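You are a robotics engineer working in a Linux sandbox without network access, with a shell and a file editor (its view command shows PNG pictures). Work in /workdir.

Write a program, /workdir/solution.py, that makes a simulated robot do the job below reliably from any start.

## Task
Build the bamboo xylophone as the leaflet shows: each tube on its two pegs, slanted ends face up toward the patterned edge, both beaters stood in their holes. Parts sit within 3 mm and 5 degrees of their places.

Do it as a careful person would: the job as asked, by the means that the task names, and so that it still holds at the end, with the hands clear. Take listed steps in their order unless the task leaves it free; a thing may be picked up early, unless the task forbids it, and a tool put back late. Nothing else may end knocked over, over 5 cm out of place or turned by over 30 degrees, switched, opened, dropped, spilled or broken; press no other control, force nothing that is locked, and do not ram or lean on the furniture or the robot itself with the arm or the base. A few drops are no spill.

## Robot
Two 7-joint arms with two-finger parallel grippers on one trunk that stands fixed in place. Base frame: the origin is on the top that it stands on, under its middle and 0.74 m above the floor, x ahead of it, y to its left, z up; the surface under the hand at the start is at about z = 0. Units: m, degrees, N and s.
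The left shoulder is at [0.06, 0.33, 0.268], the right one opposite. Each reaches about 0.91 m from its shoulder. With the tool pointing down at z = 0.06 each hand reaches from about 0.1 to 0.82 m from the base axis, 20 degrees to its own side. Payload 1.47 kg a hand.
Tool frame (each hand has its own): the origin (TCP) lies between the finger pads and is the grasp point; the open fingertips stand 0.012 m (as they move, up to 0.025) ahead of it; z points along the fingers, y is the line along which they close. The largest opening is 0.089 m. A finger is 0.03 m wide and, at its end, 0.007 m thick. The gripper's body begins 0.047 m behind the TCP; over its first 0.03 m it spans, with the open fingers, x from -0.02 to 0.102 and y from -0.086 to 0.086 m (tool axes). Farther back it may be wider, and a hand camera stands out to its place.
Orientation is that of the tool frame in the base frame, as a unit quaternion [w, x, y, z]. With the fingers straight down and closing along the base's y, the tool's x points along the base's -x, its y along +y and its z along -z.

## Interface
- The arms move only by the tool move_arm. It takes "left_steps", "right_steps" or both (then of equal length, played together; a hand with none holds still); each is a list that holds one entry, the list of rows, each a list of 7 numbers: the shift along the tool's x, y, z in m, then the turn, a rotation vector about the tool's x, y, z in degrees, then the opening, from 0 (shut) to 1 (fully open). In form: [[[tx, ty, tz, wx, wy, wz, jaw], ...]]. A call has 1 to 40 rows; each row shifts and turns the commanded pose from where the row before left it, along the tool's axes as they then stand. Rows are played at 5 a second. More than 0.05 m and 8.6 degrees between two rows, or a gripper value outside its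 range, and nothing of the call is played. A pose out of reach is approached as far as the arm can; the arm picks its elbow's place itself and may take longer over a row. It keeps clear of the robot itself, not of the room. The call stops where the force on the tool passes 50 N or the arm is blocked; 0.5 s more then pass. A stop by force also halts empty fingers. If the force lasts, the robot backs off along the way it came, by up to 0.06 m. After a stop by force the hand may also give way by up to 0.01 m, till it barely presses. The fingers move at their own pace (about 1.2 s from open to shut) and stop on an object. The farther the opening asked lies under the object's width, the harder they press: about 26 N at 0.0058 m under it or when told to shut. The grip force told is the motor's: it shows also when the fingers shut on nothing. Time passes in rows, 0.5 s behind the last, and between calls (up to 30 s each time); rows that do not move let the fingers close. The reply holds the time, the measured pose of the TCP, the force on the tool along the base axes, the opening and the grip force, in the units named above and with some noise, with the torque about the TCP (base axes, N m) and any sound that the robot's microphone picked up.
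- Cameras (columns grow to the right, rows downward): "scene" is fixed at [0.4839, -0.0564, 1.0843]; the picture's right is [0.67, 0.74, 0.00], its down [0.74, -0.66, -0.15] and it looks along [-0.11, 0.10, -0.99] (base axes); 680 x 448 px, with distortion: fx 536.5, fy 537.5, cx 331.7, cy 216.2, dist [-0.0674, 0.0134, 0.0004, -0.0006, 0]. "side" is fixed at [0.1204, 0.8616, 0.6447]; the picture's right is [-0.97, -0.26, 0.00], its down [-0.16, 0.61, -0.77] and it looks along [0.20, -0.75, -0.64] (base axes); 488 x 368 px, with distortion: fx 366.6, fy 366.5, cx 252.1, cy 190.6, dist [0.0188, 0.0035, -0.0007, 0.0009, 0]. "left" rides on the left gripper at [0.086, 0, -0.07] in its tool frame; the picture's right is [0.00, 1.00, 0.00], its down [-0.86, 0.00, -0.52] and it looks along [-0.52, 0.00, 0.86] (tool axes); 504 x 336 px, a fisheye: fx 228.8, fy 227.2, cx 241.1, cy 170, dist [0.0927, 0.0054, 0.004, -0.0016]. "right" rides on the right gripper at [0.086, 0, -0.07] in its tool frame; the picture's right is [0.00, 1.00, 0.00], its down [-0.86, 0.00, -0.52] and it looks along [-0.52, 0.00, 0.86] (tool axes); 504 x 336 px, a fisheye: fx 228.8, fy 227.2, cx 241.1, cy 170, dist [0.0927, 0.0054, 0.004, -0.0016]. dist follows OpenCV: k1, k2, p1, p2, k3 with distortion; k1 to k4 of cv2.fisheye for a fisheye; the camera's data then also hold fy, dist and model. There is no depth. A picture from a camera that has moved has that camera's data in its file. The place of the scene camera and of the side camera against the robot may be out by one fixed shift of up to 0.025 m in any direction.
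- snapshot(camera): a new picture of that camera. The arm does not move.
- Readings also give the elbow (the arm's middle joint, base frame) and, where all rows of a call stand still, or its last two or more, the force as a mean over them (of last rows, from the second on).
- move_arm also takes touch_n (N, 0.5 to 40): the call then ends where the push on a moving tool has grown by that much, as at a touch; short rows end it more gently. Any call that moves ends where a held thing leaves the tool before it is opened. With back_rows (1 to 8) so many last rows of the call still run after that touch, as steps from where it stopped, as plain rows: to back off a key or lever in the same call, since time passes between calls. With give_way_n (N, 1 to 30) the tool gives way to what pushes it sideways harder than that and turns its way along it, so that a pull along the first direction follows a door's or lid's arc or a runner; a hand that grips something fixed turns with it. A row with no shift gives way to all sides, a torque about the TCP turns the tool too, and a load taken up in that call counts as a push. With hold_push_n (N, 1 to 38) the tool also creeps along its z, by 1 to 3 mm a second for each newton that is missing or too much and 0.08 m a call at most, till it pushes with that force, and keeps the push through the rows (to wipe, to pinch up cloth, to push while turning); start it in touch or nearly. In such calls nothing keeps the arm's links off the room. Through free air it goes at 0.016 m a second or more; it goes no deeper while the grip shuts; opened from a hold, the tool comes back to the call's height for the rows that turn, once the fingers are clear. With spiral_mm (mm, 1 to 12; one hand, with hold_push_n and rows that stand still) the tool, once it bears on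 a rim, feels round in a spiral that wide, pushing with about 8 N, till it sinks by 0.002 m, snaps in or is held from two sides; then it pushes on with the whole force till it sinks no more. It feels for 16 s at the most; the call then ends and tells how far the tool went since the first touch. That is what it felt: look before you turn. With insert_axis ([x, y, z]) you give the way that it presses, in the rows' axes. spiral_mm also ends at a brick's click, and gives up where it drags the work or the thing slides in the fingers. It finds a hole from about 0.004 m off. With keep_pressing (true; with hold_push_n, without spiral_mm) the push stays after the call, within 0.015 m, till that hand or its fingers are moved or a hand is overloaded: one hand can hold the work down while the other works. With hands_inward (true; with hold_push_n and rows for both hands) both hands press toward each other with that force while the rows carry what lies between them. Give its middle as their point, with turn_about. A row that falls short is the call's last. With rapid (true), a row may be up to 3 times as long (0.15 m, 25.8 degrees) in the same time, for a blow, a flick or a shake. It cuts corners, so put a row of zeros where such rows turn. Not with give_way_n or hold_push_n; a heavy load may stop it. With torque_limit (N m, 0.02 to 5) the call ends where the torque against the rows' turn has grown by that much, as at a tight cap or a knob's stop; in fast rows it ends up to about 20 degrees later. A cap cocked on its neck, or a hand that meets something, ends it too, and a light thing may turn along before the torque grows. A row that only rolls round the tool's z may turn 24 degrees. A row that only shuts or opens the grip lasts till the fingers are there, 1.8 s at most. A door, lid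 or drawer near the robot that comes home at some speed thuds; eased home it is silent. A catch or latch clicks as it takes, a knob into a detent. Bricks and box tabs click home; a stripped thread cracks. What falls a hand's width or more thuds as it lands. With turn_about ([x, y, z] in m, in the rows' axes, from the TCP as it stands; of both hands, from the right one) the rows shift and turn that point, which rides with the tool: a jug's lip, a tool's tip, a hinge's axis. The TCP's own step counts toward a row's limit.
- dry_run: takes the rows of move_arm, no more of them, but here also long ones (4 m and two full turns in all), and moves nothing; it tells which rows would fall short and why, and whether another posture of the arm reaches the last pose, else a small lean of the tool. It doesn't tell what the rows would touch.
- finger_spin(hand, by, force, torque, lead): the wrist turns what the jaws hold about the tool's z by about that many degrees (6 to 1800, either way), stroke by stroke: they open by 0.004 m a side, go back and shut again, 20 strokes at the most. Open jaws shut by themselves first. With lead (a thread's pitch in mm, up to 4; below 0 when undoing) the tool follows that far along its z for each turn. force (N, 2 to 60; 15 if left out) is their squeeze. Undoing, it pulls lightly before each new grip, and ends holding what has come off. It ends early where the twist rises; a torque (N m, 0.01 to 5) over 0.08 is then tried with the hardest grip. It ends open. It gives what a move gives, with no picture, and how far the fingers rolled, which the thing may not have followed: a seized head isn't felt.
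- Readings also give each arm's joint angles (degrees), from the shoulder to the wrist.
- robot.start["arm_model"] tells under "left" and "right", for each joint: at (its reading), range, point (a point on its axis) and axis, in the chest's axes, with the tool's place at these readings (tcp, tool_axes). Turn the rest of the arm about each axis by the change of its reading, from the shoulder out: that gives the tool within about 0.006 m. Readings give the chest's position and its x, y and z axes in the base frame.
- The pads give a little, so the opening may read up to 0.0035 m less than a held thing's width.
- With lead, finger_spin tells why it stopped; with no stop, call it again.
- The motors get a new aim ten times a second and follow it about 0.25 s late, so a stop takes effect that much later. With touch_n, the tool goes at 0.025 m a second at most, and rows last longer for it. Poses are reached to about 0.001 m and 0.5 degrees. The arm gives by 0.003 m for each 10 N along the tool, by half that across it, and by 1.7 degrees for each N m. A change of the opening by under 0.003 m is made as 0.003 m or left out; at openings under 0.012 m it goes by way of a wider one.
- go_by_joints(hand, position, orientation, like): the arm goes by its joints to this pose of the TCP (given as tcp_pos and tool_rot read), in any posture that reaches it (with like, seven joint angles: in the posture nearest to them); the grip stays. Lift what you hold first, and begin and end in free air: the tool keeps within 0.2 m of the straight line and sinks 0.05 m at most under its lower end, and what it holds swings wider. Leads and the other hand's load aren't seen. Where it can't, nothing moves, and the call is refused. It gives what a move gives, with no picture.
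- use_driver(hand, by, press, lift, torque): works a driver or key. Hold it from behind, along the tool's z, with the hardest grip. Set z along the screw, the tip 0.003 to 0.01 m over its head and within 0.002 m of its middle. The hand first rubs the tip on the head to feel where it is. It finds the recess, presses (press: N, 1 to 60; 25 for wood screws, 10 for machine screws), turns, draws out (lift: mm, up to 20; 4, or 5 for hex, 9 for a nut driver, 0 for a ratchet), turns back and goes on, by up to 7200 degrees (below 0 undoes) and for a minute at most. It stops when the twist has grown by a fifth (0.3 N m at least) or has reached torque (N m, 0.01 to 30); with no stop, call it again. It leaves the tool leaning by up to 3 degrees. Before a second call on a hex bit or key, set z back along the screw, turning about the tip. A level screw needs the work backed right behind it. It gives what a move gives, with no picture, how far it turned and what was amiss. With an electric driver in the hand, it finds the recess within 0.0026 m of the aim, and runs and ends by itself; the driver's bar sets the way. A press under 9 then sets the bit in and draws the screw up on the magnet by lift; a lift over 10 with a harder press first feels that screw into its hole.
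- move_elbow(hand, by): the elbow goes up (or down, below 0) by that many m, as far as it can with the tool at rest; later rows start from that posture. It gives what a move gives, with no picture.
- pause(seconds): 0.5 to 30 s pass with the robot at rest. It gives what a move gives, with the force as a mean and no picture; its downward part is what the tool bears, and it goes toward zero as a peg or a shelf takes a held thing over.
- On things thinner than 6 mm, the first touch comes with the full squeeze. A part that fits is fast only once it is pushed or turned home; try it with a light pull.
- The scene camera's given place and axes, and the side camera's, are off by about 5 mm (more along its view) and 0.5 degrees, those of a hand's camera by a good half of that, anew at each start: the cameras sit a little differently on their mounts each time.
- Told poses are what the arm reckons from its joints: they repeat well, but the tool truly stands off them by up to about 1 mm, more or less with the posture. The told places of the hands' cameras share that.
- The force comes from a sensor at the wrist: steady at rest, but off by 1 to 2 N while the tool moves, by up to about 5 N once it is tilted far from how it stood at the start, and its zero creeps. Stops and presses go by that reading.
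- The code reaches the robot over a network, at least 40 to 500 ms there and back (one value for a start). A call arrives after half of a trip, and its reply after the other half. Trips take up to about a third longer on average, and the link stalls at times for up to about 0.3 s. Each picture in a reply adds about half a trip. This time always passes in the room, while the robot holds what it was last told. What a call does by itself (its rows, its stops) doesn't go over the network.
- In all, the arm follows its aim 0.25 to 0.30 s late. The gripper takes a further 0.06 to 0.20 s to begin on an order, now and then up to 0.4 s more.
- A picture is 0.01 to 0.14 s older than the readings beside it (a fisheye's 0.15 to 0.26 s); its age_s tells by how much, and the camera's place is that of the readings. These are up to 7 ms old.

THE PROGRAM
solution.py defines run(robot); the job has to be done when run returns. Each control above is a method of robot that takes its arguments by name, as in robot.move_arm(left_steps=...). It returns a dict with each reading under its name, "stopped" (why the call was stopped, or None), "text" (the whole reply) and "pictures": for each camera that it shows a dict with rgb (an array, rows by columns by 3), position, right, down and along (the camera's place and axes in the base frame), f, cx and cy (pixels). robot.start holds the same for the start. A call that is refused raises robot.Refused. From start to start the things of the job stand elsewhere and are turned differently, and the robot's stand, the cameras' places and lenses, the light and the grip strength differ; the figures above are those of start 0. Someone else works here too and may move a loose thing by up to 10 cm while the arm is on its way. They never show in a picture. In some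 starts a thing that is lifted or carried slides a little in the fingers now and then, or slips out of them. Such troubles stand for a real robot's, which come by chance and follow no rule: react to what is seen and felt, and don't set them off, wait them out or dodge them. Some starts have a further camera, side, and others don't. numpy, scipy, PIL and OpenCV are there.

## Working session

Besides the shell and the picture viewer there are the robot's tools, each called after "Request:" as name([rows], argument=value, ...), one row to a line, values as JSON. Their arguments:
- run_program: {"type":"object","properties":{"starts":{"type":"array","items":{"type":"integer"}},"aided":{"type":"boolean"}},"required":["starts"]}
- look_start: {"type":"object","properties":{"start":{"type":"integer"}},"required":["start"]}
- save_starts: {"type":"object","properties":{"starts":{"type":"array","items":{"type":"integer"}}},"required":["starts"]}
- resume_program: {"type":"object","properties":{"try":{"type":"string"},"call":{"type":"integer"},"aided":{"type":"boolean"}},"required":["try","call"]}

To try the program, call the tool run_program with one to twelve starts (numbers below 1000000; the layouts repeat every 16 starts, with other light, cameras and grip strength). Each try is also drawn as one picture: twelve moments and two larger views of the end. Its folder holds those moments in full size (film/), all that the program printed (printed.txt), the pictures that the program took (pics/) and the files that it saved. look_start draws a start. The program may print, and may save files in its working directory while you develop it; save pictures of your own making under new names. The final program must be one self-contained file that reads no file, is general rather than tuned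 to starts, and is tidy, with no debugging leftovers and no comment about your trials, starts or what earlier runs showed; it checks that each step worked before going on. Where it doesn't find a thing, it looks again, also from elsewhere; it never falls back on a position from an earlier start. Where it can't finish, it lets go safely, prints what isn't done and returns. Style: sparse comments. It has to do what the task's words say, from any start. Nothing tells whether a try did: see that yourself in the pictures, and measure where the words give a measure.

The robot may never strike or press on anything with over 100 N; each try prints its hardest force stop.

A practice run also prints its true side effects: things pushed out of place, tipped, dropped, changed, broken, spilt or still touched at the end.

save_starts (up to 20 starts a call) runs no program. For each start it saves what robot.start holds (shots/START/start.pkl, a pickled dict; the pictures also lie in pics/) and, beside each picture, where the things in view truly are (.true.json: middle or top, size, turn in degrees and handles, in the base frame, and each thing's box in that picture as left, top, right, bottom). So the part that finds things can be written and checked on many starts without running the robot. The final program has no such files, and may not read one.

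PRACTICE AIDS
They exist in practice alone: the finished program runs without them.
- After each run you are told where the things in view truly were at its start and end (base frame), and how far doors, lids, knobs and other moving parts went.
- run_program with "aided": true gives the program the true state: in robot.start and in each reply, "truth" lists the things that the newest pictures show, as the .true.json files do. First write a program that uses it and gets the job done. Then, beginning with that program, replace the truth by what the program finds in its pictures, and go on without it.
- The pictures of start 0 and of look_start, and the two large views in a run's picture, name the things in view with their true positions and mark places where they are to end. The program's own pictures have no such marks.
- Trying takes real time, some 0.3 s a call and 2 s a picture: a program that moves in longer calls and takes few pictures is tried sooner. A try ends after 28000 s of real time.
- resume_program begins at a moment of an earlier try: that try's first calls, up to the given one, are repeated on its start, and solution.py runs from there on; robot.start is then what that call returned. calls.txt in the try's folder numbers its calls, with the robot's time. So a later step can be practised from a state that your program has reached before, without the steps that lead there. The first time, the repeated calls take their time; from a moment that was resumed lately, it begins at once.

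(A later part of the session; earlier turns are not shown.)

```bash
cd /workdir && cat p4_job.py
```

```text
# ---------------------------------------------------------------- the job

ON_TABLE = (4, 4, 0.5, 0.12, 0.12, 2)
# Places of the left hand's camera with the tool's yaw and pitch; those of the right hand are mirrored.
LOOKING_AHEAD = [(0.17, 0.52, 0.5, 0, 18), (0.17, 0.12, 0.5, 0, 18)]
LOOKING_DOWN = [(x, y, 0.48, 90, -31) for x, y in ((0.26, -0.1), (0.46, 0.12), (0.44, 0.42), (0.26, 0.66))]
PITCHES, ROLLS = (0, 15, -15, 30, -30), (0, 8, -8, 16, -16)
PROBES = 0.0013 * np.array([(0, 0), (0, 0), (1, 0), (-1, 0), (0, 1), (0, -1),
                            (2, 0), (-2, 0), (1, 1), (-1, -1), (1, -1), (-1, 1)])
# The robot's own columns, and the far side of the table where other kits lie.
KEEP_OUT = np.vstack([np.c_[grid([0.06], [-0.33, 0.33], np.arange(0, 0.2, 0.02)), [0.065, *[0.053] * 9] * 2],
                      np.c_[grid([0.06], [-0.33, 0.33], [0.22, 0.26, 0.3]), [0.08] * 6],
                      np.c_[grid([0], [0], np.arange(0, 0.3, 0.03)), [0.055] * 10],
                      np.c_[grid([0.69, 0.74], np.linspace(-0.6, 0.6, 25), [0.02, 0.07, 0.12]), [0.029] * 150]])


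def flat(pose):
    return shift(pose[:3, 3] * (1, 1, 0)) @ turn(Z * heading(pose))


def turned(points, step):
    return [shift([x, y, 0]) @ turn(Z * yaw) for x, y in points for yaw in range(0, 360, step)]


def along(origin, axis):
    """A frame with x along an axis and y level."""
    return frame(origin, axis, Z - axis[2] * axis)


def on(base, place):
    return place if base is None else None if base.pose is None else base.pose @ place


def backed_off(tool, distance):
    """The tool moved upward within the plane of its fingers or, if it leans far, straight back."""
    return shift(distance * (-tool[:3, 2] if tilt(tool) < 147 else unit(Z - tool[2, 1] * tool[:3, 1]))) @ tool


class Grasp:
    """A tool pose in a part's stance. The fingertips' lower corner reaches `depth` under the frame `at`."""

    def __init__(self, at, yaw, pitch, depth, width, awkward=0, slack=0.012, seats=True):
        tips = downward((0.015 * np.sin(np.radians(abs(pitch))) - depth) * Z, yaw, pitch)
        self.pose, self.pivot = at @ tips @ shift(-fingertip(width) * Z), at @ turn(Z * yaw)
        self.width, self.opening, self.release = width, width + slack, width + 0.005
        self.awkward, self.seats = awkward + abs(pitch) / 10 + (0.012 - slack) * 300, seats


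def grasps_across(point, width, depth, awkward, seats):
    """Grasps on a rod that lies along x. Those whose roll is in `seats` may take it straight to its seat."""
    for yaw, pitch, roll, slack in product((0, 180), PITCHES, ROLLS, (0.012, 0.006)):
        bite = depth - 0.00035 * max(abs(roll) - 6, 0)
        if bite > 0.002:
            yield Grasp(shift(point) @ turn(X * roll), yaw, pitch, bite, width, awkward + abs(roll) / 8, slack, roll in seats)


class Part:
    """A thing of the job. Its place is kept relative to the base that it sits on, if there is one."""
    spin, least = 1.5, 0.45

    def __init__(self, name, shape, seats=None):
        self.name, self.shape, self.seats = name, shape, seats
        self.place = self.base = None
        self.last_seen = 0.3 * X

    @property
    def pose(self):
        return on(self.base, self.place)

    def lose(self, why):
        self.put(None)
        raise Setback(f'the {self.name} {why}')

    def put(self, place, base=None):
        self.place, self.base = place, base
        if place is not None:
            self.last_seen = apply(self.pose, self.shape.centre)

    def correct(self, pose):
        self.put(pose if self.base is None else inv(self.base.pose) @ pose, self.base)

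    def balls(self, pose=None):
        return np.c_[apply(self.pose if pose is None else pose, self.shape.balls[:, :3]), self.shape.balls[:, 3]]

    def stance(self):
        """The frame that the grasps refer to."""
        return self.pose @ shift(self.shape.centre)

    def laid_flat(self):
        attitude = inv(self.stance()) @ self.pose
        balls = self.balls(attitude)
        return shift((balls[:, 3] - balls[:, 2]).max() * Z) @ attitude

    def aside(self, seat):
        """How far to the side of its seat a carry ends, in the board's axes."""
        return 0 * Z

    def showing(self):
        return self.shape

    def play_at_rest(self):
        """A frame on the part, how far it may be off in that frame's axes, and steps to try."""
        return inv(self.pose) @ self.stance(), (4, 4, 0.6, self.spin, 0.4, 3), []

    def shows_at_rest(self, found):
        return found[0] > self.least

    def play_in_hand(self, pivot, view):
        slides = [(x, 0, z, 0, pitch, 0) for x, z, pitch in product((0.004, -0.004), (0, -0.005), (4, -4, 11, -11))]
        return pivot, (1.5, 0.7, 1.5, self.spin, 2, 1), slides

    def shows_in_hand(self, found):
        return found[0] > 0.2


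class Tube(Part):
    depth, spin = PEG_TIP[0] - CUSHION[0], 8

    def stance(self):
        return along(self.pose[:3, 3], self.pose[:3, 0])

    def roll(self):
        return rotvec(inv(self.stance()) @ self.pose)[0]

    def shows_at_rest(self, found):
        """On its pegs, its ends have to show the right way round as well."""
        return min(found[0], found[3]) > self.least and (self.base is None or found[2] > 0.3)

    def shows_in_hand(self, found):
        return found[3] > self.least

    def grasps(self):
        yield from grasps_across(0 * X, 2 * TUBE_RADIUS, 0.006, 0, [roll for roll in ROLLS if abs(roll - self.roll()) < 7])
        for x in (0.035, -0.035):
            yield from grasps_across(x * X, 2 * TUBE_RADIUS, 0.006, 2, [])


class Post(Part):
    """A part that stands in holes. Its handles (point, width, depth) are the places to take it by if it has fallen over."""

    def stance(self):
        return super().stance() if tilt(self.pose) < 30 else along(apply(self.pose, self.handles[0][0]), self.pose[:3, 2])

    def grasps(self):
        if tilt(self.pose) < 30:
            yield from self.upright_grasps()
            return
        _, width, depth = self.handles[0]
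        for pitch, slack in product((45, 35, 55), (0.012, 0.006)):
            corner = shift(-0.015 * np.cos(np.radians(pitch)) * X)
            yield Grasp(corner, 0, -pitch, depth, width, (abs(pitch - 45) - pitch) / 10, slack)
        for k, (point, width, depth) in enumerate(self.handles):
            yield from grasps_across(apply(inv(self.stance()) @ self.pose, point), width, depth, k, [])


class Trestle(Post):
    depth = BOARD_TOP - TRESTLE_FOOT
    handles = [((0.07, 0, 0.05), 0.0126, 0.0045), ((-0.07, 0, 0.027), 0.015, 0.0045)]

    def upright_grasps(self):
        for yaw, pitch in product((0, 180), PITCHES):
            yield Grasp(np.eye(4), yaw, pitch, 0.01, 0.0116, yaw == 180)

    def aside(self, seat):
        """It leaves its holes in view."""
        return -0.015 * np.sign(seat[1, 3]) * Y


class Beater(Post):
    depth = BOARD_TOP - BEATER_FOOT
    handles = [(BEATER_HEAD * Z, 0.016, 0.0063), (0.085 * Z, 0.006, 0.004),
               (0.055 * Z, 0.006, 0.0035), (0.025 * Z, 0.006, 0.0025)]
    head = head_shape()

    def upright_grasps(self):
        for yaw, pitch in product(range(0, 360, 45), PITCHES):
            yield Grasp(np.eye(4), yaw, pitch, 0.007, 0.016)

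    def aside(self, seat):
        """Its foot misses the first tube even if it has swung in the fingers."""
        return -0.01 * X

    def foot_height(self):
        return apply(self.pose, BEATER_FOOT * Z)[2]

    def in_hole(self):
        return tilt(self.pose) < 30 and self.foot_height() < BOARD_TOP - self.depth / 2

    def showing(self):
        return self.head if self.in_hole() else self.shape

    def play_at_rest(self):
        if not self.in_hole():
            return super().play_at_rest()
        return shift(0.0125 * Z), (0.1, 0.1, 0.01, 4, 4, 0.01), grid([0], [0], [0], [-5, 0, 5], [-5, 0, 5], [0])

    def shows_at_rest(self, found):
        return found[int(self.in_hole())] > self.least

    def play_in_hand(self, pivot, view):
        """One picture doesn't tell how far off so small a thing is, so that distance is kept."""
        head = centres(self.shape, self.pose)
        slides = grid([-0.004, 0, 0.004], [0], [0], [0], [-11, -5, 0, 5, 11], [0])
        return inv(self.pose) @ frame(head, view.tool[:3, 0], head - view.eye), (2, 0.7, 0.01, 1, 2, 1), slides

    def shows_in_hand(self, found):
        return found[1 if self.in_hole() else 2] > 0.3

    def feel(self, eye):
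        """Corrects the distance from the camera by the height at which the foot has met the board or the hole's floor."""
        height, sight = self.foot_height(), unit(centres(self.shape, self.pose) - eye)
        level = BEATER_FOOT if self.in_hole() else np.clip(height, BOARD_TOP - 0.003, BOARD_TOP)
        print('   felt', height * 1000, level * 1000)  #D
        self.put(shift(sight * np.clip(level - height, -0.007, 0.007) * sight[2] / max(sight[2] ** 2, 0.25)) @ self.pose)


class Hold:
    """A part in a hand: its pose in the tool frame, and where it came from."""

    def __init__(self, part, arm, grasp):
        self.part, self.arm, self.grasp = part, arm, grasp
        self.origin, self.arrival = (part.place, part.base), arm.aim
        self.pivot = inv(part.pose) @ part.stance() @ grasp.pivot
        self.pose = inv(arm.pose) @ part.pose
        self.pose[1, 3] -= (inv(arm.pose) @ part.stance() @ grasp.pose)[1, 3]

    def take(self, pose):
        self.pose = inv(self.arm.pose) @ pose
        self.part.put(pose)

    def tool_at(self, pose):
        return pose @ inv(self.pose)


class Job:
    def __init__(self, robot):
        self.arms, self.refusal = [Arm(robot, 'right'), Arm(robot, 'left')], robot.Refused
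        self.board, self.stand = Part('board', board_shape()), Part('stand', stand_shape())
        self.stand.least = 0.33
        rails = [frame(np.r_[np.mean(holes, 0), 0], np.r_[np.subtract(*holes[::-1]), 0], Z) for holes in LEG_HOLES]
        pegs = [frame(apply(rails[0], [x, 0, z + TUBE_RADIUS]) * (1, 0, 1), -Y, Z) for x, z in zip(PEG_X, CUSHION)]
        trestle_seats = {self.board: rails, self.stand: turned(STAND_TRESTLES, 180)}
        beater_seats = {self.board: turned(BEATER_HOLES, 45), self.stand: turned(STAND_BEATERS, 45)}
        self.trestles = [Trestle(f'trestle {k + 1}', trestle_shape(), trestle_seats) for k in range(2)]
        self.tubes = [Tube(f'{NAMES[k]} tube', tube_shape(k), {self.board: [pegs[k]], self.stand: []}) for k in range(8)]
        self.beaters = [Beater(f'beater {k + 1}', beater_shape(), beater_seats) for k in range(2)]
        self.parts = self.trestles + self.tubes + self.beaters
        self.fixed, self.hold, self.surveys, self.calibrated, self.failed = KEEP_OUT, None, 0, False, []
        self.tries = iter(range(60))

    def room(self, without=None):
        things = [self.board, self.stand] + self.parts
        return Room(np.vstack([self.fixed] + [p.balls() for p in things if p.pose is not None and p is not without]))

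    def rods(self, *without):
        known = [p for p in self.parts if p.pose is not None and p not in without]
        return np.vstack([NO_RODS] + [placed_rods(p.shape, p.pose) for p in known])

    def members(self, base):
        return [p for p in self.parts if p.base is base]

    def to_do(self):
        return [p for p in self.parts if p.base is not self.board]

    # ---- getting about

    def rise(self, arm):
        """Lifts the empty hand to the travel height: by a planned way or, failing that, gently up and inward."""
        if arm.pose[2, 3] > TRAVEL_HEIGHT - 0.005:
            return
        room = self.room()
        for way in self.ways_down(arm, arm.aim, room, arm.jaw, strict=False):
            if arm.follow(arm.joints, way[::-1], room) is not None and arm.can_follow(way[::-1]):
                arm.move(way[::-1])
                break
        for entry in self.entries(arm, arm.aim):
            for pose in (backed_off(arm.aim, 0.03), entry):
                if arm.pose[2, 3] < TRAVEL_HEIGHT - 0.005:
                    print('   no planned way up')  #D
                    arm.move([pose], touch_n=8)
        if arm.pose[2, 3] < TRAVEL_HEIGHT - 0.02:
            raise Setback(f'the {arm.name} arm could not be lifted')

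    def take_turn(self, arm):
        """Parks the other arm and lifts this one to the travel height."""
        for other in self.arms:
            self.rise(other)
            if other is not arm and not other.parked:
                other.parked = other.jump(downward((0, 0.8 * other.side, 0.45), 180 + 97 * other.side))

    @staticmethod
    def entries(arm, pose):
        """Poses at the travel height from which to go down to this one."""
        out = (pose[:3, 3] - arm.shoulder) * (1, 1, 0)
        for inward, sideways in ((0, 0), (0.06, 0), (0.03, 0.07), (0.03, -0.07), (0.14, 0), (-0.06, 0)):
            place = (np.clip(norm(out), 0.22, 0.56) - inward) * unit(out) + sideways * np.cross(Z, unit(out))
            yield shift(place - out + (TRAVEL_HEIGHT - pose[2, 3]) * Z) @ pose

    def ways_down(self, arm, pose, room, opening, strict=True):
        """Yields clear ways from the travel height to a pose, first those that end in a long straight descent."""
        least = min(0.008, room.clearance(pose, opening) - 0.001)
        for above, entry in product((0.06, 0.15, 0.02, 0), self.entries(arm, pose)) if least > 0.002 or not strict else ():
            way = [entry, backed_off(pose, min(above, entry[2, 3] - pose[2, 3])), pose]
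            poses = line_of_poses(*way[:2], 0.02, 10) + line_of_poses(*way[1:], 0.02, 10)
            if all(room.clearance(p, opening) >= least for p in poses):
                yield way

    def ways_to(self, arm, pose, opening):
        """Yields ways down to a pose, with the joint angles at their top and at their end."""
        room = self.room()
        for way in self.ways_down(arm, pose, room, opening):
            for joints in arm.postures(way[0])[:16:15]:
                last = arm.follow(joints, way, room)
                if last is not None:
                    yield way, joints, last

    def visit(self, arm, pose):
        """Takes the empty hand to a pose and returns the views from the travel height and from there."""
        self.take_turn(arm)
        for way, joints, _ in islice(self.ways_to(arm, pose, arm.jaw), 4):
            if arm.jump(way[0], joints) and arm.can_follow(way):
                high = arm.look()
                arm.move(way)
                return [high, arm.look()]
        return []

    def look_closely(self, arm, point):
        """Looks at a place from two opposite sides, each time from high up and from near by."""
        arm.grip(WIDEST)
        room, out, options = self.room(), (point - arm.shoulder) * (1, 1, 0), []
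        middle = point - unit(out) * (norm(out) - np.clip(norm(out), 0.27, 0.55))
        for height, yaw in product((0.14, 0.18, 0.22), range(0, 180, 30)):
            pair = [downward(middle + height * Z, yaw + side) for side in (0, 180)]
< truncated lines 334-564 >
... []:
                        hidden = base and part in self.beaters and self.hidden(part, base.pose @ place, target @ arm.mount)
                        extra = k / 20 if base is None else 3 * hidden
                        extra += 300 * max(0.004 - room.clearance(self.offset(part, place, base) @ target, grasp.width), 0)
                        options.append((cost + arm.strain(last) + abs(last[6] - first[6]) / 200 + extra, arm, grasp, hold, place))
        print('   options', len(picks), len(options))  #D
        for cost, arm, grasp, hold, place in sorted(options, key=lambda option: option[0]):
            tool, target = part.pose @ hold, on(base, place) @ hold
            lifted, over = backed_off(tool, 0.035), self.offset(part, place, base) @ target
            if tried.count((arm, grasp)) < 3:
                tried.append((arm, grasp))
                for way, top, joints in islice(self.ways_to(arm, backed_off(tool, 0.075), grasp.opening), 1):
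                    joints = arm.follow(joints, [tool, lifted], room)
                    routes = find_routes(arm, joints, room, lifted, over, grasp.width, part.balls(inv(hold)))
                    route = joints is not None and next(routes, None)
                    if route and arm.follow(route[1], [target], room) is not None:
                        print('   plan', base is not None, arm.name, show(grasp.pose), round(cost, 2), top, route[1], 'height %.2f' % max(p[2, 3] for p in route[0]))  #D
                        yield arm, grasp, way, top, place
                        alike = [other for _, _, other, _ in picks if norm(apply(other.pose - grasp.pose, -0.15 * Z)) < 0.015]
                        tried += [(arm, other) for other in alike] * 3

    # ---- handling

    def approach(self, part, arm, grasp, way, top):
        """Goes down to just above a grasp, measuring the part on the way; tells whether the arm could."""
        self.take_turn(arm)
        arm.grip(grasp.opening)
        if not arm.jump(way[0], top) or not arm.can_follow(way + [part.stance() @ grasp.pose]):
            return False
        arm.go(way)
        planned = part.pose
        for height in (0.03, 0.015):
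            if not self.check_part(part, [arm.look()], part in self.tubes):
                part.lose('is not where it was')
            if gap(planned, part.pose)[1] > 18:
                raise Surprise
            arm.go([backed_off(part.stance() @ grasp.pose, height)], step=0.01, touch_n=5)
        return True

    def pick(self, part, arm, grasp):
        arm.go([part.stance() @ grasp.pose], step=0.005, touch_n=4)
        print('   at pick', show(inv(part.stance() @ grasp.pose) @ arm.pose), arm.force)  #D
        self.hold = Hold(part, arm, grasp)
        arm.grip(0)
        print('   gripped', arm.opening, arm.force, show(inv(part.stance() @ grasp.pose) @ arm.pose))  #D
        if not -0.004 < arm.opening - grasp.width < 0.002:
            self.let_go(grasp.opening)
            part.lose('was missed')
        part.put(part.pose)
        arm.go([backed_off(arm.aim, 0.018)], step=0.004)
        arm.go([backed_off(arm.aim, 0.017)])
        self.check_hold()

    def check_hold(self, strict=True):
        """Measures how the part sits in the fingers, where it may have slid, and returns the picture."""
        hold, part, arm = self.hold, self.hold.part, self.hold.arm
        view = arm.look()
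        part.put(arm.pose @ hold.pose)
        if arm.opening < 0.002:
            self.hold = None
            part.lose('slipped out')
        pivot, spreads, slides = part.play_in_hand(hold.pivot, view)
        pose, found = track(part.showing(), [part.pose] + [nudged(part.pose, pivot, slide) for slide in slides], [view], spreads,
                            self.rods(part, *self.trestles), pivot)
        print('   held', show(inv(part.pose @ pivot) @ pose @ pivot), found, arm.opening)  #D
        # A beater's stick does not show against the bamboo stand.
        to_stand = self.stand.balls()[:, :2] - apply(part.pose, BEATER_FOOT * Z)[:2]
        blends = part in self.beaters and norm(to_stand, axis=1).min() < 0.025
        if part.shows_in_hand(found) and not blends:
            hold.take(pose)
        elif strict and part in self.tubes:
            raise Setback(f'the {part.name} does not sit in the fingers as it should')
        return view

    def has_room(self, tool):
        """Whether the hand that holds a part can go straight to a pose that is near by."""
        arm, room = self.hold.arm, self.room(self.hold.part)
        return room.clearance(tool, self.hold.grasp.width) > -0.004 and arm.follow(arm.joints, [tool], room) is not None

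    def tool_for(self, pose):
        """The tool pose that brings the held part to a pose. Where a slide makes the hand lean, it needs room for that."""
        tool = self.hold.tool_at(pose)
        if gap(self.hold.arrival, tool)[1] > 4 and not self.has_room(tool):
            raise Setback(f'the {self.hold.part.name} has slid too far in the fingers')
        return tool

    def carry(self, place, base):
        hold, part, arm = self.hold, self.hold.part, self.hold.arm
        target = hold.tool_at(on(base, place))
        over, room, load = self.offset(part, place, base) @ target, self.room(part), part.balls(hold.pose)
        for slack in (0, 0.005):
            for poses, _ in find_routes(arm, arm.joints, room, arm.aim, over, hold.grasp.width, load, slack):
                if arm.can_follow(poses[len(poses) % 2::2][-38:] + [target]):
                    hold.arrival = over
                    return arm.go(poses)
        raise Setback(f'there is no way to carry the {part.name}')

    def let_go(self, opening):
        arm, self.hold = self.hold.arm, None
        arm.grip(opening)
        arm.go([backed_off(arm.aim, 0.05)], step=0.01)

    def lay_down(self, place):
        hold = self.hold
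        self.check_hold(strict=False)
        target = self.tool_for(place)
        hold.arm.move([shift(-0.004 * Z) @ target], step=0.003, touch_n=3)
        print('   laid', show(inv(target) @ hold.arm.pose), hold.arm.force)  #D
        hold.part.put(hold.arm.pose @ hold.pose)
        self.let_go(hold.grasp.opening)

    def sight(self, seat, base):
        """Measures the held part and its seat in one picture, and returns the seat's pose."""
        part = self.hold.part
        if not self.check_base(base, [self.check_hold()], bare=part not in self.tubes):
            raise Setback(f'the {base.name} is not where it was')
        print('   align', show(inv(base.pose @ seat) @ part.pose))  #D
        return base.pose @ seat

    def insert(self, seat, base):
        """Lowers the held part into a seat; if it meets a rim, it is lifted and tried a little to the side."""
        hold, part, arm = self.hold, self.hold.part, self.hold.arm
        hover = shift((part.depth + 0.004) * Z)
        for x, y in PROBES:
            arm.go([shift(0.002 * Z) @ hover @ self.tool_for(self.sight(seat, base))], step=0.01, touch_n=5)
            goal = self.sight(seat, base)
            target = self.tool_for(goal)
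            target = shift(x * np.cross(target[:3, 1], Z) + y * target[:3, 1]) @ target
            arm.go([hover @ target], step=0.005)
            stopped = arm.move([shift(-0.007 * Z) @ target], step=0.0015, touch_n=3)
            print('   down', x, y, (arm.pose - target)[:3, 3] * 1000, arm.force, stopped and stopped[:80])  #D
            if stopped and part in self.beaters:
                part.put(arm.pose @ hold.pose)
                part.feel(apply(arm.pose, arm.mount[:3, 3]))
                hold.take(part.pose)
            self.check_hold(strict=False)
            print('   is at', show(inv(goal) @ part.pose))  #D
            if (apply(inv(goal) @ part.pose, part.shape.feet) - part.shape.feet)[:, 2].max() < 0.006:
                if part in self.beaters:
                    self.rest_in_corner(seat, base)
                part.put(seat, base)
                return self.let_go(hold.grasp.release)
            arm.go([shift(part.depth / 2 * Z) @ arm.aim, shift(0.011 * Z) @ hover @ target], step=0.005)
        raise Setback(f'the {part.name} does not go into its seat')

    def rest_in_corner(self, seat, base):
        """Let go upright, a beater would topple in its wide, square hole; so it is first eased into a corner."""
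        hold, arm, shape = self.hold, self.hold.arm, self.hold.part.shape
        corner, foot = base.pose[:3, :3] @ (-1, -1, 0), apply(base.pose @ seat, BEATER_FOOT * Z)
        to_upright = centres(shape, base.pose @ seat - hold.part.pose)
        swing = np.degrees(np.cross(Z, to_upright - 0.0024 * corner) / (BEATER_HEAD - BEATER_FOOT))
        lifted = shift(0.002 * Z) @ arm.aim
        arm.go([lifted, shift(foot + 0.0033 * corner) @ turn(swing) @ shift(-foot) @ lifted], step=0.001)
        goal = self.sight(seat, base)
        offset = np.clip(centres(shape, goal - hold.part.pose) + 0.0009 * corner, -0.0025, 0.0025) * (1, 1, 0)
        print('   corner', swing, offset * 1000, arm.force)  #D
        arm.go([shift(offset - 0.003 * Z) @ arm.aim], step=0.001)

    def deliver(self, place, base):
        part, arm = self.hold.part, self.hold.arm
        self.carry(place, base)
        self.lay_down(place) if base is None else self.insert(place, base)
        self.confirm(part, arm)

    def confirm(self, part, arm):
        views = [arm.look()]
        if part.base is not None:
            self.check_base(part.base, views)
        if not self.check_part(part, views, part in self.tubes and part.base is None):
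            part.lose('did not stay where it was put')

    def put_back(self):
        """Returns a part that is still held to where it came from, if need be from higher up, or else sets it down where it is."""
        for lift in (0, 0.03, 0.03):
            if not self.hold:
                return
            arm = self.hold.arm
            try:
                if lift and self.has_room(shift(lift * Z) @ arm.aim):
                    arm.go([shift(lift * Z) @ arm.aim], step=0.005, touch_n=5)
                self.check_hold(strict=False)
                self.deliver(*self.hold.origin)
            except Setback as setback:
                print(setback)
        if self.hold:
            arm.move([shift(-arm.aim[2, 3] * Z) @ arm.aim], step=0.004, touch_n=3)
            self.hold.part.put(arm.pose @ self.hold.pose)
            self.let_go(self.hold.grasp.opening)

    def transfer(self, part, places, base):
        for arm, grasp, way, top, place in islice(self.plans(part, places, base), 12):
            if self.approach(part, arm, grasp, way, top):
                self.failed.append((part, arm, grasp))
                self.pick(part, arm, grasp)
                self.deliver(place, base)
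                if part.base is base:
                    self.failed.pop()
                return True
        return False

    def roll(self, tube):
        """Rolls a tube by one stroke toward where its cut faces up. The fingers lean ahead, or it would only slide."""
        room, stance = self.room(tube), tube.stance()
        for angle in sorted(360 * np.arange(-1, 2) - tube.roll(), key=abs):
            way_over = np.linspace(0, -TUBE_RADIUS * np.radians(angle), 6)[1:, None] * stance[:3, 1]
            space = min(room.gaps(tube.balls(pose)).min() for pose in shift(way_over) @ tube.pose)
            if not 10 < abs(angle) < 370 or space < 0.002:
                continue
            angle /= np.ceil(abs(angle) / 100)
            travel, leaning = -TUBE_RADIUS * np.radians(angle), turn(X * 18 * np.sign(angle))
            stroke = shift(travel * (stance + stance @ leaning)[:3, 1])
            presses = [Grasp(leaning @ shift([x, -travel / 2, 0]), yaw, 0, -TUBE_RADIUS, 0.03, abs(x) * 50, slack=0)
                       for yaw in (90, -90) for x in (0, 0.02, -0.02)]
            for _, arm, press, _ in self.picks(tube, presses):
                start = stance @ press.pose
                way, top, joints = next(self.ways_to(arm, backed_off(start, 0.075), press.opening), [None] * 3)
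                clear = way and room.clearance(stroke @ start, press.opening) > 0.003
                feasible = clear and arm.follow(joints, [start, stroke @ start], room) is not None
                if feasible and self.approach(tube, arm, press, way, top):
                    print('   rolling', tube.roll(), angle)  #D
                    arm.move([backed_off(tube.stance() @ press.pose, -0.003)], step=0.002, touch_n=2)
                    print('   touch', show(inv(tube.stance() @ press.pose) @ arm.pose), arm.force)  #D
                    arm.move([arm.aim] * 3 + [stroke @ arm.aim], step=0.002, hold_push_n=3)
                    print('   stroke', show(inv(tube.stance() @ press.pose) @ arm.pose), arm.force)  #D
                    arm.go([backed_off(arm.aim, 0.05)], step=0.01)
                    tube.put(shift(travel * stance[:3, 1]) @ tube.pose @ turn(X * angle))
                    self.confirm(tube, arm)
                    return True
        return False

    def advance(self, part):
        """Takes a part to its seat or, failing that, rolls it or puts it down in a better place; tells whether it could."""
        rolls = part in self.tubes and abs(part.pose[2, 0]) < 0.03 and part.pose[2, 3] < 0.03
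        lying = part in self.tubes or tilt(part.pose) > 30
        return (self.transfer(part, self.free_seats(part, self.board), self.board)
                or rolls and abs(part.roll()) > 10 and self.roll(part)
                or lying and self.transfer(part, self.free_seats(part, self.stand), self.stand)
                or lying and self.transfer(part, self.free_spots(part), None)
                or rolls and self.roll(part))

    def seat(self, part):
        for _ in islice(self.tries, 12):
            print('==', part.name, self.arms[0].reply['t'], self.arms[1].reply['t'])  #D
            if part.pose is None:
                raise Setback(f'the {part.name} was not found')
            with suppress(Surprise):
                if not self.advance(part):
                    break
            if part.base is self.board:
                return
        part.lose('cannot be taken to its seat from where it lies')

    def build(self):
        for _ in self.tries:
            try:
                self.put_back()
                self.take_stock() if self.calibrated else self.get_to_know()
                if not self.to_do():
                    break
                for part in self.to_do():
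                    self.seat(part)
            except (Setback, self.refusal) as setback:
                print(f'{setback}; looking again')


def run(robot):
    job = Job(robot)
    job.build()
    try:
        job.put_back()
        job.take_turn(None)
    except (Setback, robot.Refused) as setback:
        print(setback)
    missing = ', '.join(part.name for part in job.to_do())
    print(f'Not in place: {missing}.' if missing else 'The xylophone is built.')
```

```bash
cd /workdir && sed -n 325,400p runs/050_start108/dev.txt | cut -c1-260; ls runs/050_start108; ls runs/050_start108/pics | sed -n 118,145p
```

```text
   corner [ 1.48 -1.38  0.  ] [ 0.41  0.48 -0.  ] [-2.  -0.3 -0.1]
   [pic 119 c543 t=846]   base board 12 [-0.79  1.22  1.19  0.28 -0.07  0.01] [0.89 0.55 0.58 0.7 ]
   base board 0 [ 0.44 -0.47 -1.15 -0.27  0.07 -0.01] [0.84 0.   0.   0.76]
   check beater 2 [ 0.    0.    0.    0.01 -1.86 -0.59] [0.67 0.89 0.   0.89] [ 0.1   3.43 -0.06]
   [pic 120 c550 t=860]   [pic 121 c553 t=864]   [pic 122 c556 t=868]   [pic 123 c561 t=880]   [pic 124 c564 t=884]   [pic 125 c567 t=888]   base board 12 [-0.57 -0.59  0.3   0.27  0.    0.01] [0.81 0.57 0.67 0.74]
   base board 0 [ 0.64  0.13 -0.3  -0.24  0.03 -0.  ] [0.75 0.4  0.   0.72]
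   base stand 0 [-0.25 -0.3  -0.33  0.12  0.01  0.01] [0.98 0.   0.   0.98]
   check pink tube [ 0.7  -1.22  0.45  0.2  -0.03 -1.34] [0.84 0.52 0.85 0.82] [0.98 1.01 0.45]
   check purple tube [-0.61 -0.58  0.1   0.19 -0.09 -2.16] [0.79 0.5  0.83 0.82] [ 0.73 -0.43  0.1 ]
   check blue tube [ 0.57 -0.58 -0.06  0.25 -0.01 -1.14] [0.77 0.77 0.83 0.88] [ 0.4   0.71 -0.06]
   check teal tube [ 0.21 -1.41  0.47  0.24  0.11 -0.6 ] [0.9  0.56 0.83 0.82] [1.3  0.59 0.47]
   check green tube [-0.46 -0.66  0.77  0.39  0.2   1.17] [0.93 0.36 0.83 0.77] [ 0.76 -0.26  0.77]
   check yellow tube [ 0.28 -1.    0.64  0.16  0.07 -1.31] [0.93 0.71 0.85 0.85] [0.88 0.55 0.64]
   check orange tube [-0.95 -0.5   0.69  0.3   0.05  0.12] [0.97 0.61 0.8  0.82] [ 0.74 -0.77  0.69]
   check red tube [ 0.21  0.06  0.36  0.3   0.03 -0.07] [0.96 0.57 0.77 0.86] [-0.11  0.19  0.36]
   check beater 1 [ 0.    0.    0.   -0.    0.19 -0.49] [0.77 0.91 0.   0.91] [ 0.71  0.59 -0.  ]
   check beater 2 [-0.   -0.   -0.   -0.46 -7.43  9.32] [0.4 0.6 0.  0.6] [-19.13   8.02  -2.17]
the beater 2 leans
== beater 2 872.8 887.7
   options 61 327
   plan True left [  0.   -0.   18.2  -0.    0.  180. ] 0.01 [  9.76   1.79  14.99  95.06  -0.93  71.3  -49.  ] [ 11.13  24.53  13.82  96.54  -6.62  59.69 -46.95] height 0.16
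   [pic 126 c573 t=899]   check beater 2 [ 0.    0.    0.    0.01 -1.26 -0.23] [0.67 0.15 0.   0.15] [-0.19  2.23 -0.24]
the beater 2 is not where it was; looking again
   [pic 127 c579 t=911]   [pic 128 c582 t=916]   [pic 129 c585 t=919]   [pic 130 c588 t=922]   [pic 131 c593 t=937]   [pic 132 c596 t=941]   [pic 133 c599 t=944]   [pic 134 c602 t=948]   base board 11 [-1.17  0.16  0.21  0.2  -0.02 -0.01] [0.81 0.59 0.66 0.74]
   base board 0 [ 0.95  0.09 -0.13 -0.15 -0.01 -0.  ] [0.7  0.43 0.   0.67]
   base stand 0 [-0.02  0.53  0.24 -0.04 -0.    0.  ] [0.99 0.   0.   0.99]
   check pink tube [ 0.62 -1.92  0.42  0.   -0.04 -3.35] [0.9  0.51 0.78 0.77] [1.68 1.12 0.42]
   check purple tube [-0.69 -1.14  0.07  0.26 -0.01 -2.75] [0.88 0.54 0.8  0.81] [ 1.28 -0.35  0.07]
   check blue tube [ 0.44 -1.18 -0.08 -0.15 -0.04 -1.44] [0.88 0.6  0.77 0.81] [ 1.01  0.75 -0.08]
   check teal tube [ 0.14 -1.73  0.1  -0.11  0.03  0.52] [0.86 0.54 0.77 0.78] [1.63 0.61 0.1 ]
   check green tube [-0.48 -0.94  0.14  0.2  -0.08 -0.53] [0.92 0.71 0.82 0.86] [ 1.04 -0.2   0.14]
   check yellow tube [ 0.47 -1.19 -0.08 -0.01 -0.23 -1.44] [0.95 0.71 0.76 0.81] [ 1.01  0.78 -0.08]
   check orange tube [-0.73 -0.54 -0.16  0.12 -0.08 -0.11] [0.96 0.89 0.77 0.85] [ 0.72 -0.55 -0.16]
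   check red tube [ 0.32 -0.15  0.08  0.12 -0.12  0.72] [0.93 0.   0.82 0.88] [0.06 0.35 0.08]
   check beater 1 [ 0.    0.    0.    0.   -0.21 -0.46] [0.57 0.67 0.   0.67] [ 0.06  0.88 -0.  ]
   candidates beater 2 [(np.float64(0.44), array([596.25, -64.77, -19.92,   9.16,  59.89, -53.02])), (np.float64(0.41), array([ 147.29, -772.79,   31.4 , -135.91,  -27.03,  -74.07])), (np.float64(0.39), array([497.05, 148.1 ,  74.53, 109.92,  71.75, 118.26]))]
   [pic 135 c606 t=957]   [pic 136 c609 t=961]   [pic 137 c615 t=971]   [pic 138 c618 t=975]   located beater 2 0.7 [511.72  39.04 108.29 -34.19  42.76 -68.09] tilt 74 [0.08 0.19 0.08 0.17]
   [pic 139 c625 t=990]   [pic 140 c628 t=994]   [pic 141 c634 t=1003]   [pic 142 c637 t=1007]   located beater 2 0.46 [ 292.09 -896.66  127.1    55.92  -13.13  -86.46] tilt 87 [0.02 0.07 0.04 0.06]
   [pic 143 c644 t=1021]   [pic 144 c647 t=1025]   [pic 145 c653 t=1034]   [pic 146 c656 t=1038]   located beater 2 0.62 [ 580.35  184.57  197.33  -95.07  -43.8  -175.25] tilt 136 [0.08 0.52 0.04 0.43]
   [pic 147 c662 t=1052]   [pic 148 c665 t=1055]   [pic 149 c671 t=1064]   [pic 150 c674 t=1067]   located beater 2 0.58 [526.59  90.76 173.3   84.09 -10.04 158.7 ] tilt 157 [0.27 0.31 0.33 0.33]
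== beater 2 1015.6 1066.9
the beater 2 was not found; looking again
   [pic 151 c680 t=1082]   [pic 152 c683 t=1085]   [pic 153 c686 t=1089]   [pic 154 c689 t=1093]   [pic 155 c693 t=1103]   [pic 156 c696 t=1107]   [pic 157 c699 t=1110]   [pic 158 c702 t=1113]   base board 11 [-0.63 -0.23  0.37  0.15 -0.01  0.01] [0.84 0.69 0.
   base board 0 [ 0.9   0.05 -0.36 -0.14 -0.02 -0.01] [0.75 0.27 0.   0.64]
   base stand 0 [-0.23 -0.17 -0.33 -0.   -0.   -0.  ] [0.98 0.   0.   0.98]
   check pink tube [ 0.56 -1.55  0.58  0.24 -0.02 -2.41] [0.89 0.52 0.77 0.76] [1.34 0.97 0.58]
   check purple tube [-0.67 -0.89  0.19  0.33 -0.04 -3.57] [0.86 0.63 0.79 0.84] [ 1.04 -0.4   0.19]
   check blue tube [ 0.53 -0.99  0.34  0.18 -0.12 -4.59] [0.88 0.76 0.81 0.88] [0.81 0.78 0.34]
   check teal tube [ 0.16 -1.64  0.41  0.19 -0.04 -0.65] [0.86 0.75 0.83 0.87] [1.53 0.61 0.41]
   check green tube [-0.49 -0.9   0.61  0.25 -0.12 -2.21] [0.92 0.62 0.69 0.76] [ 1.   -0.22  0.61]
   check yellow tube [ 0.32 -1.21  0.8   0.08 -0.15 -0.64] [0.91 0.77 0.74 0.8 ] [1.07 0.64 0.8 ]
   check orange tube [-0.73 -0.81  0.93  0.19 -0.07 -2.51] [0.93 0.71 0.75 0.83] [ 0.98 -0.48  0.93]
   check red tube [ 0.38 -0.3   0.76  0.18 -0.03 -1.76] [0.97 0.87 0.79 0.88] [0.18 0.45 0.76]
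   check beater 1 [ 0.    0.    0.   -0.    0.09 -0.43] [0.88 0.86 0.   0.86] [ 0.5   0.58 -0.  ]
   candidates beater 2 [(np.float64(0.47), array([ 566.31,  137.73,  205.48, -168.01,   31.82,  129.29])), (np.float64(0.47), array([561.87, -47.01,   3.89, 148.85, -58.38,  77.92])), (np.float64(0.44), array([ 580.8 ,  204.35,  -73.46, -137.71,   -5.08,  -42.
   [pic 159 c706 t=1123]   [pic 160 c709 t=1127]   [pic 161 c715 t=1135]   [pic 162 c718 t=1138]   located beater 2 0.79 [538.74  31.35 -41.   121.73   8.71  26.96] tilt 28 [0.   0.51 0.   0.51]
   [pic 163 c724 t=1148]   [pic 164 c727 t=1152]   [pic 165 c733 t=1161]   [pic 166 c736 t=1165]   located beater 2 0.74 [ 562.78   18.81  248.49  -81.74   -1.37 -152.05] tilt 152 [0.04 0.1  0.27 0.13]
   [pic 167 c742 t=1178]   [pic 168 c745 t=1182]   [pic 169 c751 t=1191]   [pic 170 c754 t=1195]   located beater 2 0.83 [475.56  85.12  84.07 -71.35  25.88 -73.08] tilt 75 [0.28 0.74 0.27 0.69]
   check beater 2 [ 0.   -0.    0.   -0.   -0.35  1.31] [0.83 0.92 0.   0.92] [-0.05  2.38 -0.03]
The xylophone is built.
calls.txt
dev.txt
film
film.png
log.pkl
moves.pkl
pics
printed.txt
solution.py
states.pkl
280_right.png
283_right.json
283_right.png
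287_right.json
287_right.png
291_right.json
291_right.png
301_left.json
301_left.png
304_left.json
304_left.png
311_left.json
311_left.png
316_left.json
316_left.png
319_left.json
319_left.png
323_left.json
323_left.png
327_left.json
327_left.png
336_left.json
336_left.png
339_left.json
339_left.png
346_left.json
346_left.png
350_left.json
```

```bash
cd /workdir && sed -n 330,566p p4_job.py
```

```text
        room, out, options = self.room(), (point - arm.shoulder) * (1, 1, 0), []
        middle = point - unit(out) * (norm(out) - np.clip(norm(out), 0.27, 0.55))
        for height, yaw in product((0.14, 0.18, 0.22), range(0, 180, 30)):
            pair = [downward(middle + height * Z, yaw + side) for side in (0, 180)]
            options.append((height - min(min(room.clearance(p, WIDEST) for p in pair), 0.05) * 2, pair))
        for _, pair in sorted(options, key=lambda option: option[0]):
            if all(next(self.ways_to(arm, pose, WIDEST), None) for pose in pair):
                break
        return [self.visit(arm, pose) for pose in pair]

    def survey(self, viewpoints=LOOKING_DOWN):
        """Looks over the whole table, each time from somewhat other places."""
        views, offset = {}, [(0, 0, 0), (0.03, 0.1, 0), (-0.05, -0.06, 0)][self.surveys % 3]
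        self.surveys += 1
        for arm in self.arms:
            self.take_turn(arm)
            arm.grip(WIDEST)
            views[arm] = []
            for *eye, yaw, pitch in viewpoints:
                tool = downward(0 * Z, yaw * arm.side, pitch)
                if arm.jump(shift(np.add(eye, offset) * (1, arm.side, 1) - apply(tool, [0.086, 0, -0.07])) @ tool):
                    views[arm].append(arm.look())
        return views

    # ---- finding things

    def check_base(self, base, views, bare=True):
        """Corrects the pose of the board or the stand, first with what sits on it, then bare; tells whether it shows there.

        Its bare edges can mislead, so the second fit may take it far only where its holes show.
        """
        members, shows = self.members(base), False
        for pieces in (members, []) if bare and members else (members,):
            pose, found = fit(base.shape, flat(base.pose), views, ON_TABLE, self.rods(*pieces),
                              [(p.shape, p.place) for p in pieces], reaches=(3, 2, 2) if shows else (6, 4, 2, 2))
            print('   base', base.name, len(pieces), show(inv(base.pose) @ pose), found)  #D
            if found[0] > base.least and (not shows or found[1] > 0.25 or gap(base.pose, pose)[0] < 0.0017):
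                base.put(pose)
                shows = True
        return shows

    def find_base(self, base, views, strictness=1):
        if base.place is not None and self.check_base(base, views):
            return True
        members = [(p.shape, p.place) for p in self.members(base)]
        for score, pose in search_level(combined(base.shape, members), views, BOARD_TOP, 0.015):
            fits = [fit(base.shape, pose @ turn(Z * yaw), views, (8, 8, 1, 0.2, 0.2, 4), members=members) for yaw in (0, 180)]
            pose, found = max(fits, key=lambda item: item[1][:3].sum())
            print('   found', base.name, round(score, 2), show(pose), found, fits[0][1], fits[1][1])  #D
            if score > 0.3 and found[0] > strictness * base.least:
                base.put(flat(pose))
                return True
        return False

    def check_part(self, part, views, twisted=False):
        """Corrects the pose of a part that is at rest; tells whether it still shows there."""
        (pivot, spreads, steps), seated = part.play_at_rest(), part.base is self.board
        starts = [part.pose] + [nudged(part.pose, pivot, step) for step in steps]
        if twisted:
            starts += list(part.stance() @ twists(part.shape, range(0, 360, 45)))
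        pose, found = track(part.showing(), starts, views, spreads, self.rods(part), pivot)
        moved = norm(centres(part.shape, pose - part.pose))
        print('   check', part.name, show(inv(part.pose @ pivot) @ pose @ pivot), found, centres(part.shape, pose - part.pose) * 1000)  #D
        if not part.shows_at_rest(found) or moved > 0.025:
            return False
        if not seated:
            part.correct(pose)
        elif part not in self.beaters:
            return moved < 0.005
        elif moved > 0.0035:
            print(f'the {part.name} leans')
            part.put(pose)
        return True

    def find_tube(self, tube, views):
        for score, pose in search_level(tube.shape, views, TUBE_RADIUS, 0.004)[:1]:
            fits = [fit(tube.shape, pose @ turn(Z * yaw), views, (4, 4, 0.5, 10, 0.3, 3)) for yaw in (0, 180)]
            pose, found = max(fits, key=lambda item: item[1][2])
            print('   found', tube.name, round(score, 2), show(pose), found)  #D
            if score > 0.6 and found[0] > 0.45:
                tube.put(pose)

    def inspect(self, point):
        arm = min(self.arms, key=lambda arm: abs(norm((point - arm.shoulder)[:2]) - 0.38))
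        return sum(self.look_closely(arm, point), [])

    def locate(self, part, views):
        """Finds a part wherever and however it lies, which may be in its seat."""
        part.put(None)
        shape, others = part.shape, self.rods()
        candidates = search_fallen(shape, views, others, part.last_seen, 0.15)
        print('   candidates', part.name, [(round(score, 2), show(pose)) for score, pose in candidates])  #D
        for middle in [centres(shape, pose) for score, pose in candidates if score > 0.3] + [part.last_seen]:
            close = self.inspect(middle) or views
            for score, pose in search_fallen(shape, close, others, middle, 0.02, 20000)[:1]:
                guesses = [shift(TUBE_RADIUS * Z) @ flat(pose)] * (part in self.tubes) + [pose]
                starts = [guess @ twist for guess in guesses for twist in twists(shape, range(0, 360, 30))]
                pose, found = track(shape, starts, close, (3, 3, 3, 8, 8, 8), others)
                print('   located', part.name, round(score, 2), show(pose), 'tilt %.0f' % tilt(pose), found)  #D
                if found[1] > 0.65 and part in self.beaters and self.stands_in_hole(part, pose, close):
                    return
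                if score > 0.4 and found[0] > 0.65 and found[1] > 0.25 and centres(shape, pose)[0] < TABLE[1, 0]:
                    part.put(pose)
                    if part in self.tubes and pose[2, 3] < 1.5 * TUBE_RADIUS:
                        part.put(flat(part.stance()) @ part.laid_flat())
                    for seat in self.free_seats(part, self.board):
                        seen, meant = (apply(p, np.vstack([shape.centre, shape.feet])) for p in (pose, self.board.pose @ seat))
                        if norm(seen - meant, axis=1).max() < 0.006:
                            part.put(seat, self.board)
                    return

    def stands_in_hole(self, beater, pose, views):
        """A stick hardly shows on bamboo or under its head, so a head over a hole is taken to stand in it."""
        for base, holes in ((self.board, BEATER_HOLES), (self.stand, STAND_BEATERS)):
            for place in shift(np.c_[holes, [0, 0]]):
                if norm(centres(beater.shape, pose - base.pose @ place)) < 0.018:
                    beater.put(place, base)
                    if self.check_part(beater, views):
                        return True
        beater.put(None)
        return False

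    def calibrate(self, arm, views):
        """Learns from the board how the camera sits on its mount."""
        visits = self.look_closely(arm, self.board.last_seen - 0.008 * Z)
        mount, pose, found = calibrate(self.board.shape, self.board.pose, arm.mount, [[v] for v in views] + list(zip(*visits)))
        print('   mount', arm.name, show(inv(arm.mount) @ mount), show(pose), found)  #D
        if found < 0.6 or not all(visits):
            raise Setback(f'the {arm.name} camera could not be calibrated')
        arm.mount = mount
        self.board.put(flat(pose))
        for view in sum(visits, views):
            view.remount(mount)
        return sum(visits, [])

    def get_to_know(self):
        surveyed, leaflet = self.survey(LOOKING_AHEAD + LOOKING_DOWN), Part('leaflet', leaflet_shape())
        views = {arm: [view for view in surveyed[arm] if tilt(view.camera) > 160] for arm in self.arms}
        every = sum(views.values(), [])
        for part, (x, y) in zip(self.trestles + self.beaters, STAND_TRESTLES + STAND_BEATERS):
            part.place, part.base = shift([x, y, 0]), self.stand
        for base in (self.stand, self.board):
            if not self.find_base(base, every, strictness=0.5):
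                raise Setback(f'the {base.name} was not found')
        taken = np.vstack([self.board.balls(), self.stand.balls()])[:, :3]
        leaflets = find_leaflets(leaflet.shape, sum(surveyed.values(), []), taken)
        self.fixed = np.vstack([KEEP_OUT] + [leaflet.balls(pose) for pose in leaflets])
        for arm in self.arms[::-1]:
            every += self.calibrate(arm, views[arm])
        if not self.find_base(self.stand, every):
            raise Setback('the stand was not found')
        self.calibrated = True
        for tube in self.tubes:
            self.find_tube(tube, every)
        for tube in self.tubes:
            if tube.pose is None:
                self.locate(tube, every)

    def take_stock(self):
        """Finds again whatever is not where it is thought to be."""
        views = sum(self.survey().values(), [])
        if not self.find_base(self.board, views):
            raise Setback('the board was not found')
        self.find_base(self.stand, views)
        covered = self.trestles if any(tube.base is self.board for tube in self.tubes) else []
        for part in self.parts:
            if part.pose is not None and part not in covered and not self.check_part(part, views):
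                close = self.inspect(centres(part.shape, part.pose))
                if close and part.base is not None:
                    self.check_base(part.base, close)
                if not close or not self.check_part(part, close):
                    part.put(None)
        for part in self.parts:
            if part.pose is None:
                self.locate(part, views)

    # ---- planning

    def free_seats(self, part, base):
        twins = [p.pose for p in self.parts if p is not part and p.seats is part.seats and p.pose is not None]
        return [seat for seat in part.seats[base] if all(gap(base.pose @ seat, twin)[0] > 0.02 for twin in twins)]

    def free_spots(self, part):
        """Roomy places on the table from which a part can be taken straight to its seat."""
        room, seat, options = self.room(part), self.board.pose @ self.free_seats(part, self.board)[0], []
        lying = part.laid_flat()
        tool = lying @ inv(part.pose) @ part.stance() @ next(part.grasps()).pose
        arms = [arm for arm in self.arms if len(arm.postures(seat @ downward(0.05 * Z, 0)))] or self.arms
        for spot in turned(grid(np.arange(0.14, 0.5, 0.03), np.arange(-0.6, 0.61, 0.03)), 45):
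            reach = {arm: norm((spot[:3, 3] - arm.shoulder)[:2]) for arm in self.arms}
            if any(0.24 < reach[arm] < 0.62 for arm in arms) and min(reach.values()) > 0.2:
                space = min(room.gaps(part.balls(spot @ lying)).min(), room.clearance(spot @ shift(0.03 * Z) @ tool, 0.03), 0.03)
                if space > 0.014 and np.greater(gap(spot, part.stance()), (0.03, 30)).any():
                    options.append((gap(spot, part.pose)[0] + gap(spot, seat)[0] / 2 - 15 * space, spot))
        spots = []
        for _, spot in sorted(options, key=lambda option: option[0]):
            if len(spots) < 24 and all(np.greater(gap(spot, other), (0.05, 80)).any() for other in spots):
                spots += [spot] * any(len(arm.postures(spot @ tool)) for arm in arms)
        return [spot @ lying for spot in spots]

    def picks(self, part, grasps):
        """The grasps that an arm can reach, each with its cost, the arm and the joint angles, the best first."""
        room, picks = self.room(part), []
        for grasp in grasps:
            tool = part.stance() @ grasp.pose
            space = [room.clearance(backed_off(tool, distance), grasp.opening) for distance in (0.003, 0.05)]
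            for arm in self.arms if min(space) > 0.001 else []:
                failures = sum(p is part and a is arm and np.allclose(g.pose, grasp.pose) for p, a, g in self.failed)
                for joints in arm.postures(tool)[:1]:
                    cramped = max(0.02 - space[1], 0) * 150 + arm.crowding(tool)
                    cost = grasp.awkward + cramped + arm.strain(joints) + 0.3 * arm.parked + 2 * failures
                    picks.append((cost, arm, grasp, joints))
        return sorted(picks, key=lambda pick: pick[0])

    def hidden(self, beater, pose, camera):
        """Whether something stands between a camera and the hole that a beater is to go into."""
        rods = self.rods(beater)
        hole, eye = apply(pose, BOARD_TOP * Z), camera[:3, 3] + beater.depth * Z
        return (segment_gap(hole, eye, rods[:, :3], rods[:, 3:6]) < rods[:, 6] + 0.008).any()

    def offset(self, part, place, base):
        """The shift from a place to where the carry to it ends."""
        aside = base.pose[:3, :3] @ part.aside(place) if base is self.board else 0 * Z
        return shift((part.depth + 0.015) * Z + aside)

    def plans(self, part, places, base):
        """Yields an arm, a grasp, the way down to it with its first posture, and a place that can be reached with it."""
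        room, options, tried = self.room(part), [], []
        picks = self.picks(part, [grasp for grasp in part.grasps() if grasp.seats or base is None])
        for arm in self.arms:
            for cost, _, grasp, first in [pick for pick in picks if pick[1] is arm][:24]:
                hold = inv(part.pose) @ part.stance() @ grasp.pose
                for k, place in enumerate(places):
                    target = on(base, place) @ hold
                    for last in arm.postures(target)[:1] if room.clearance(target, grasp.release) > -0.001 else []:
                        hidden = base and part in self.beaters and self.hidden(part, base.pose @ place, target @ arm.mount)
                        extra = k / 20 if base is None else 3 * hidden
```

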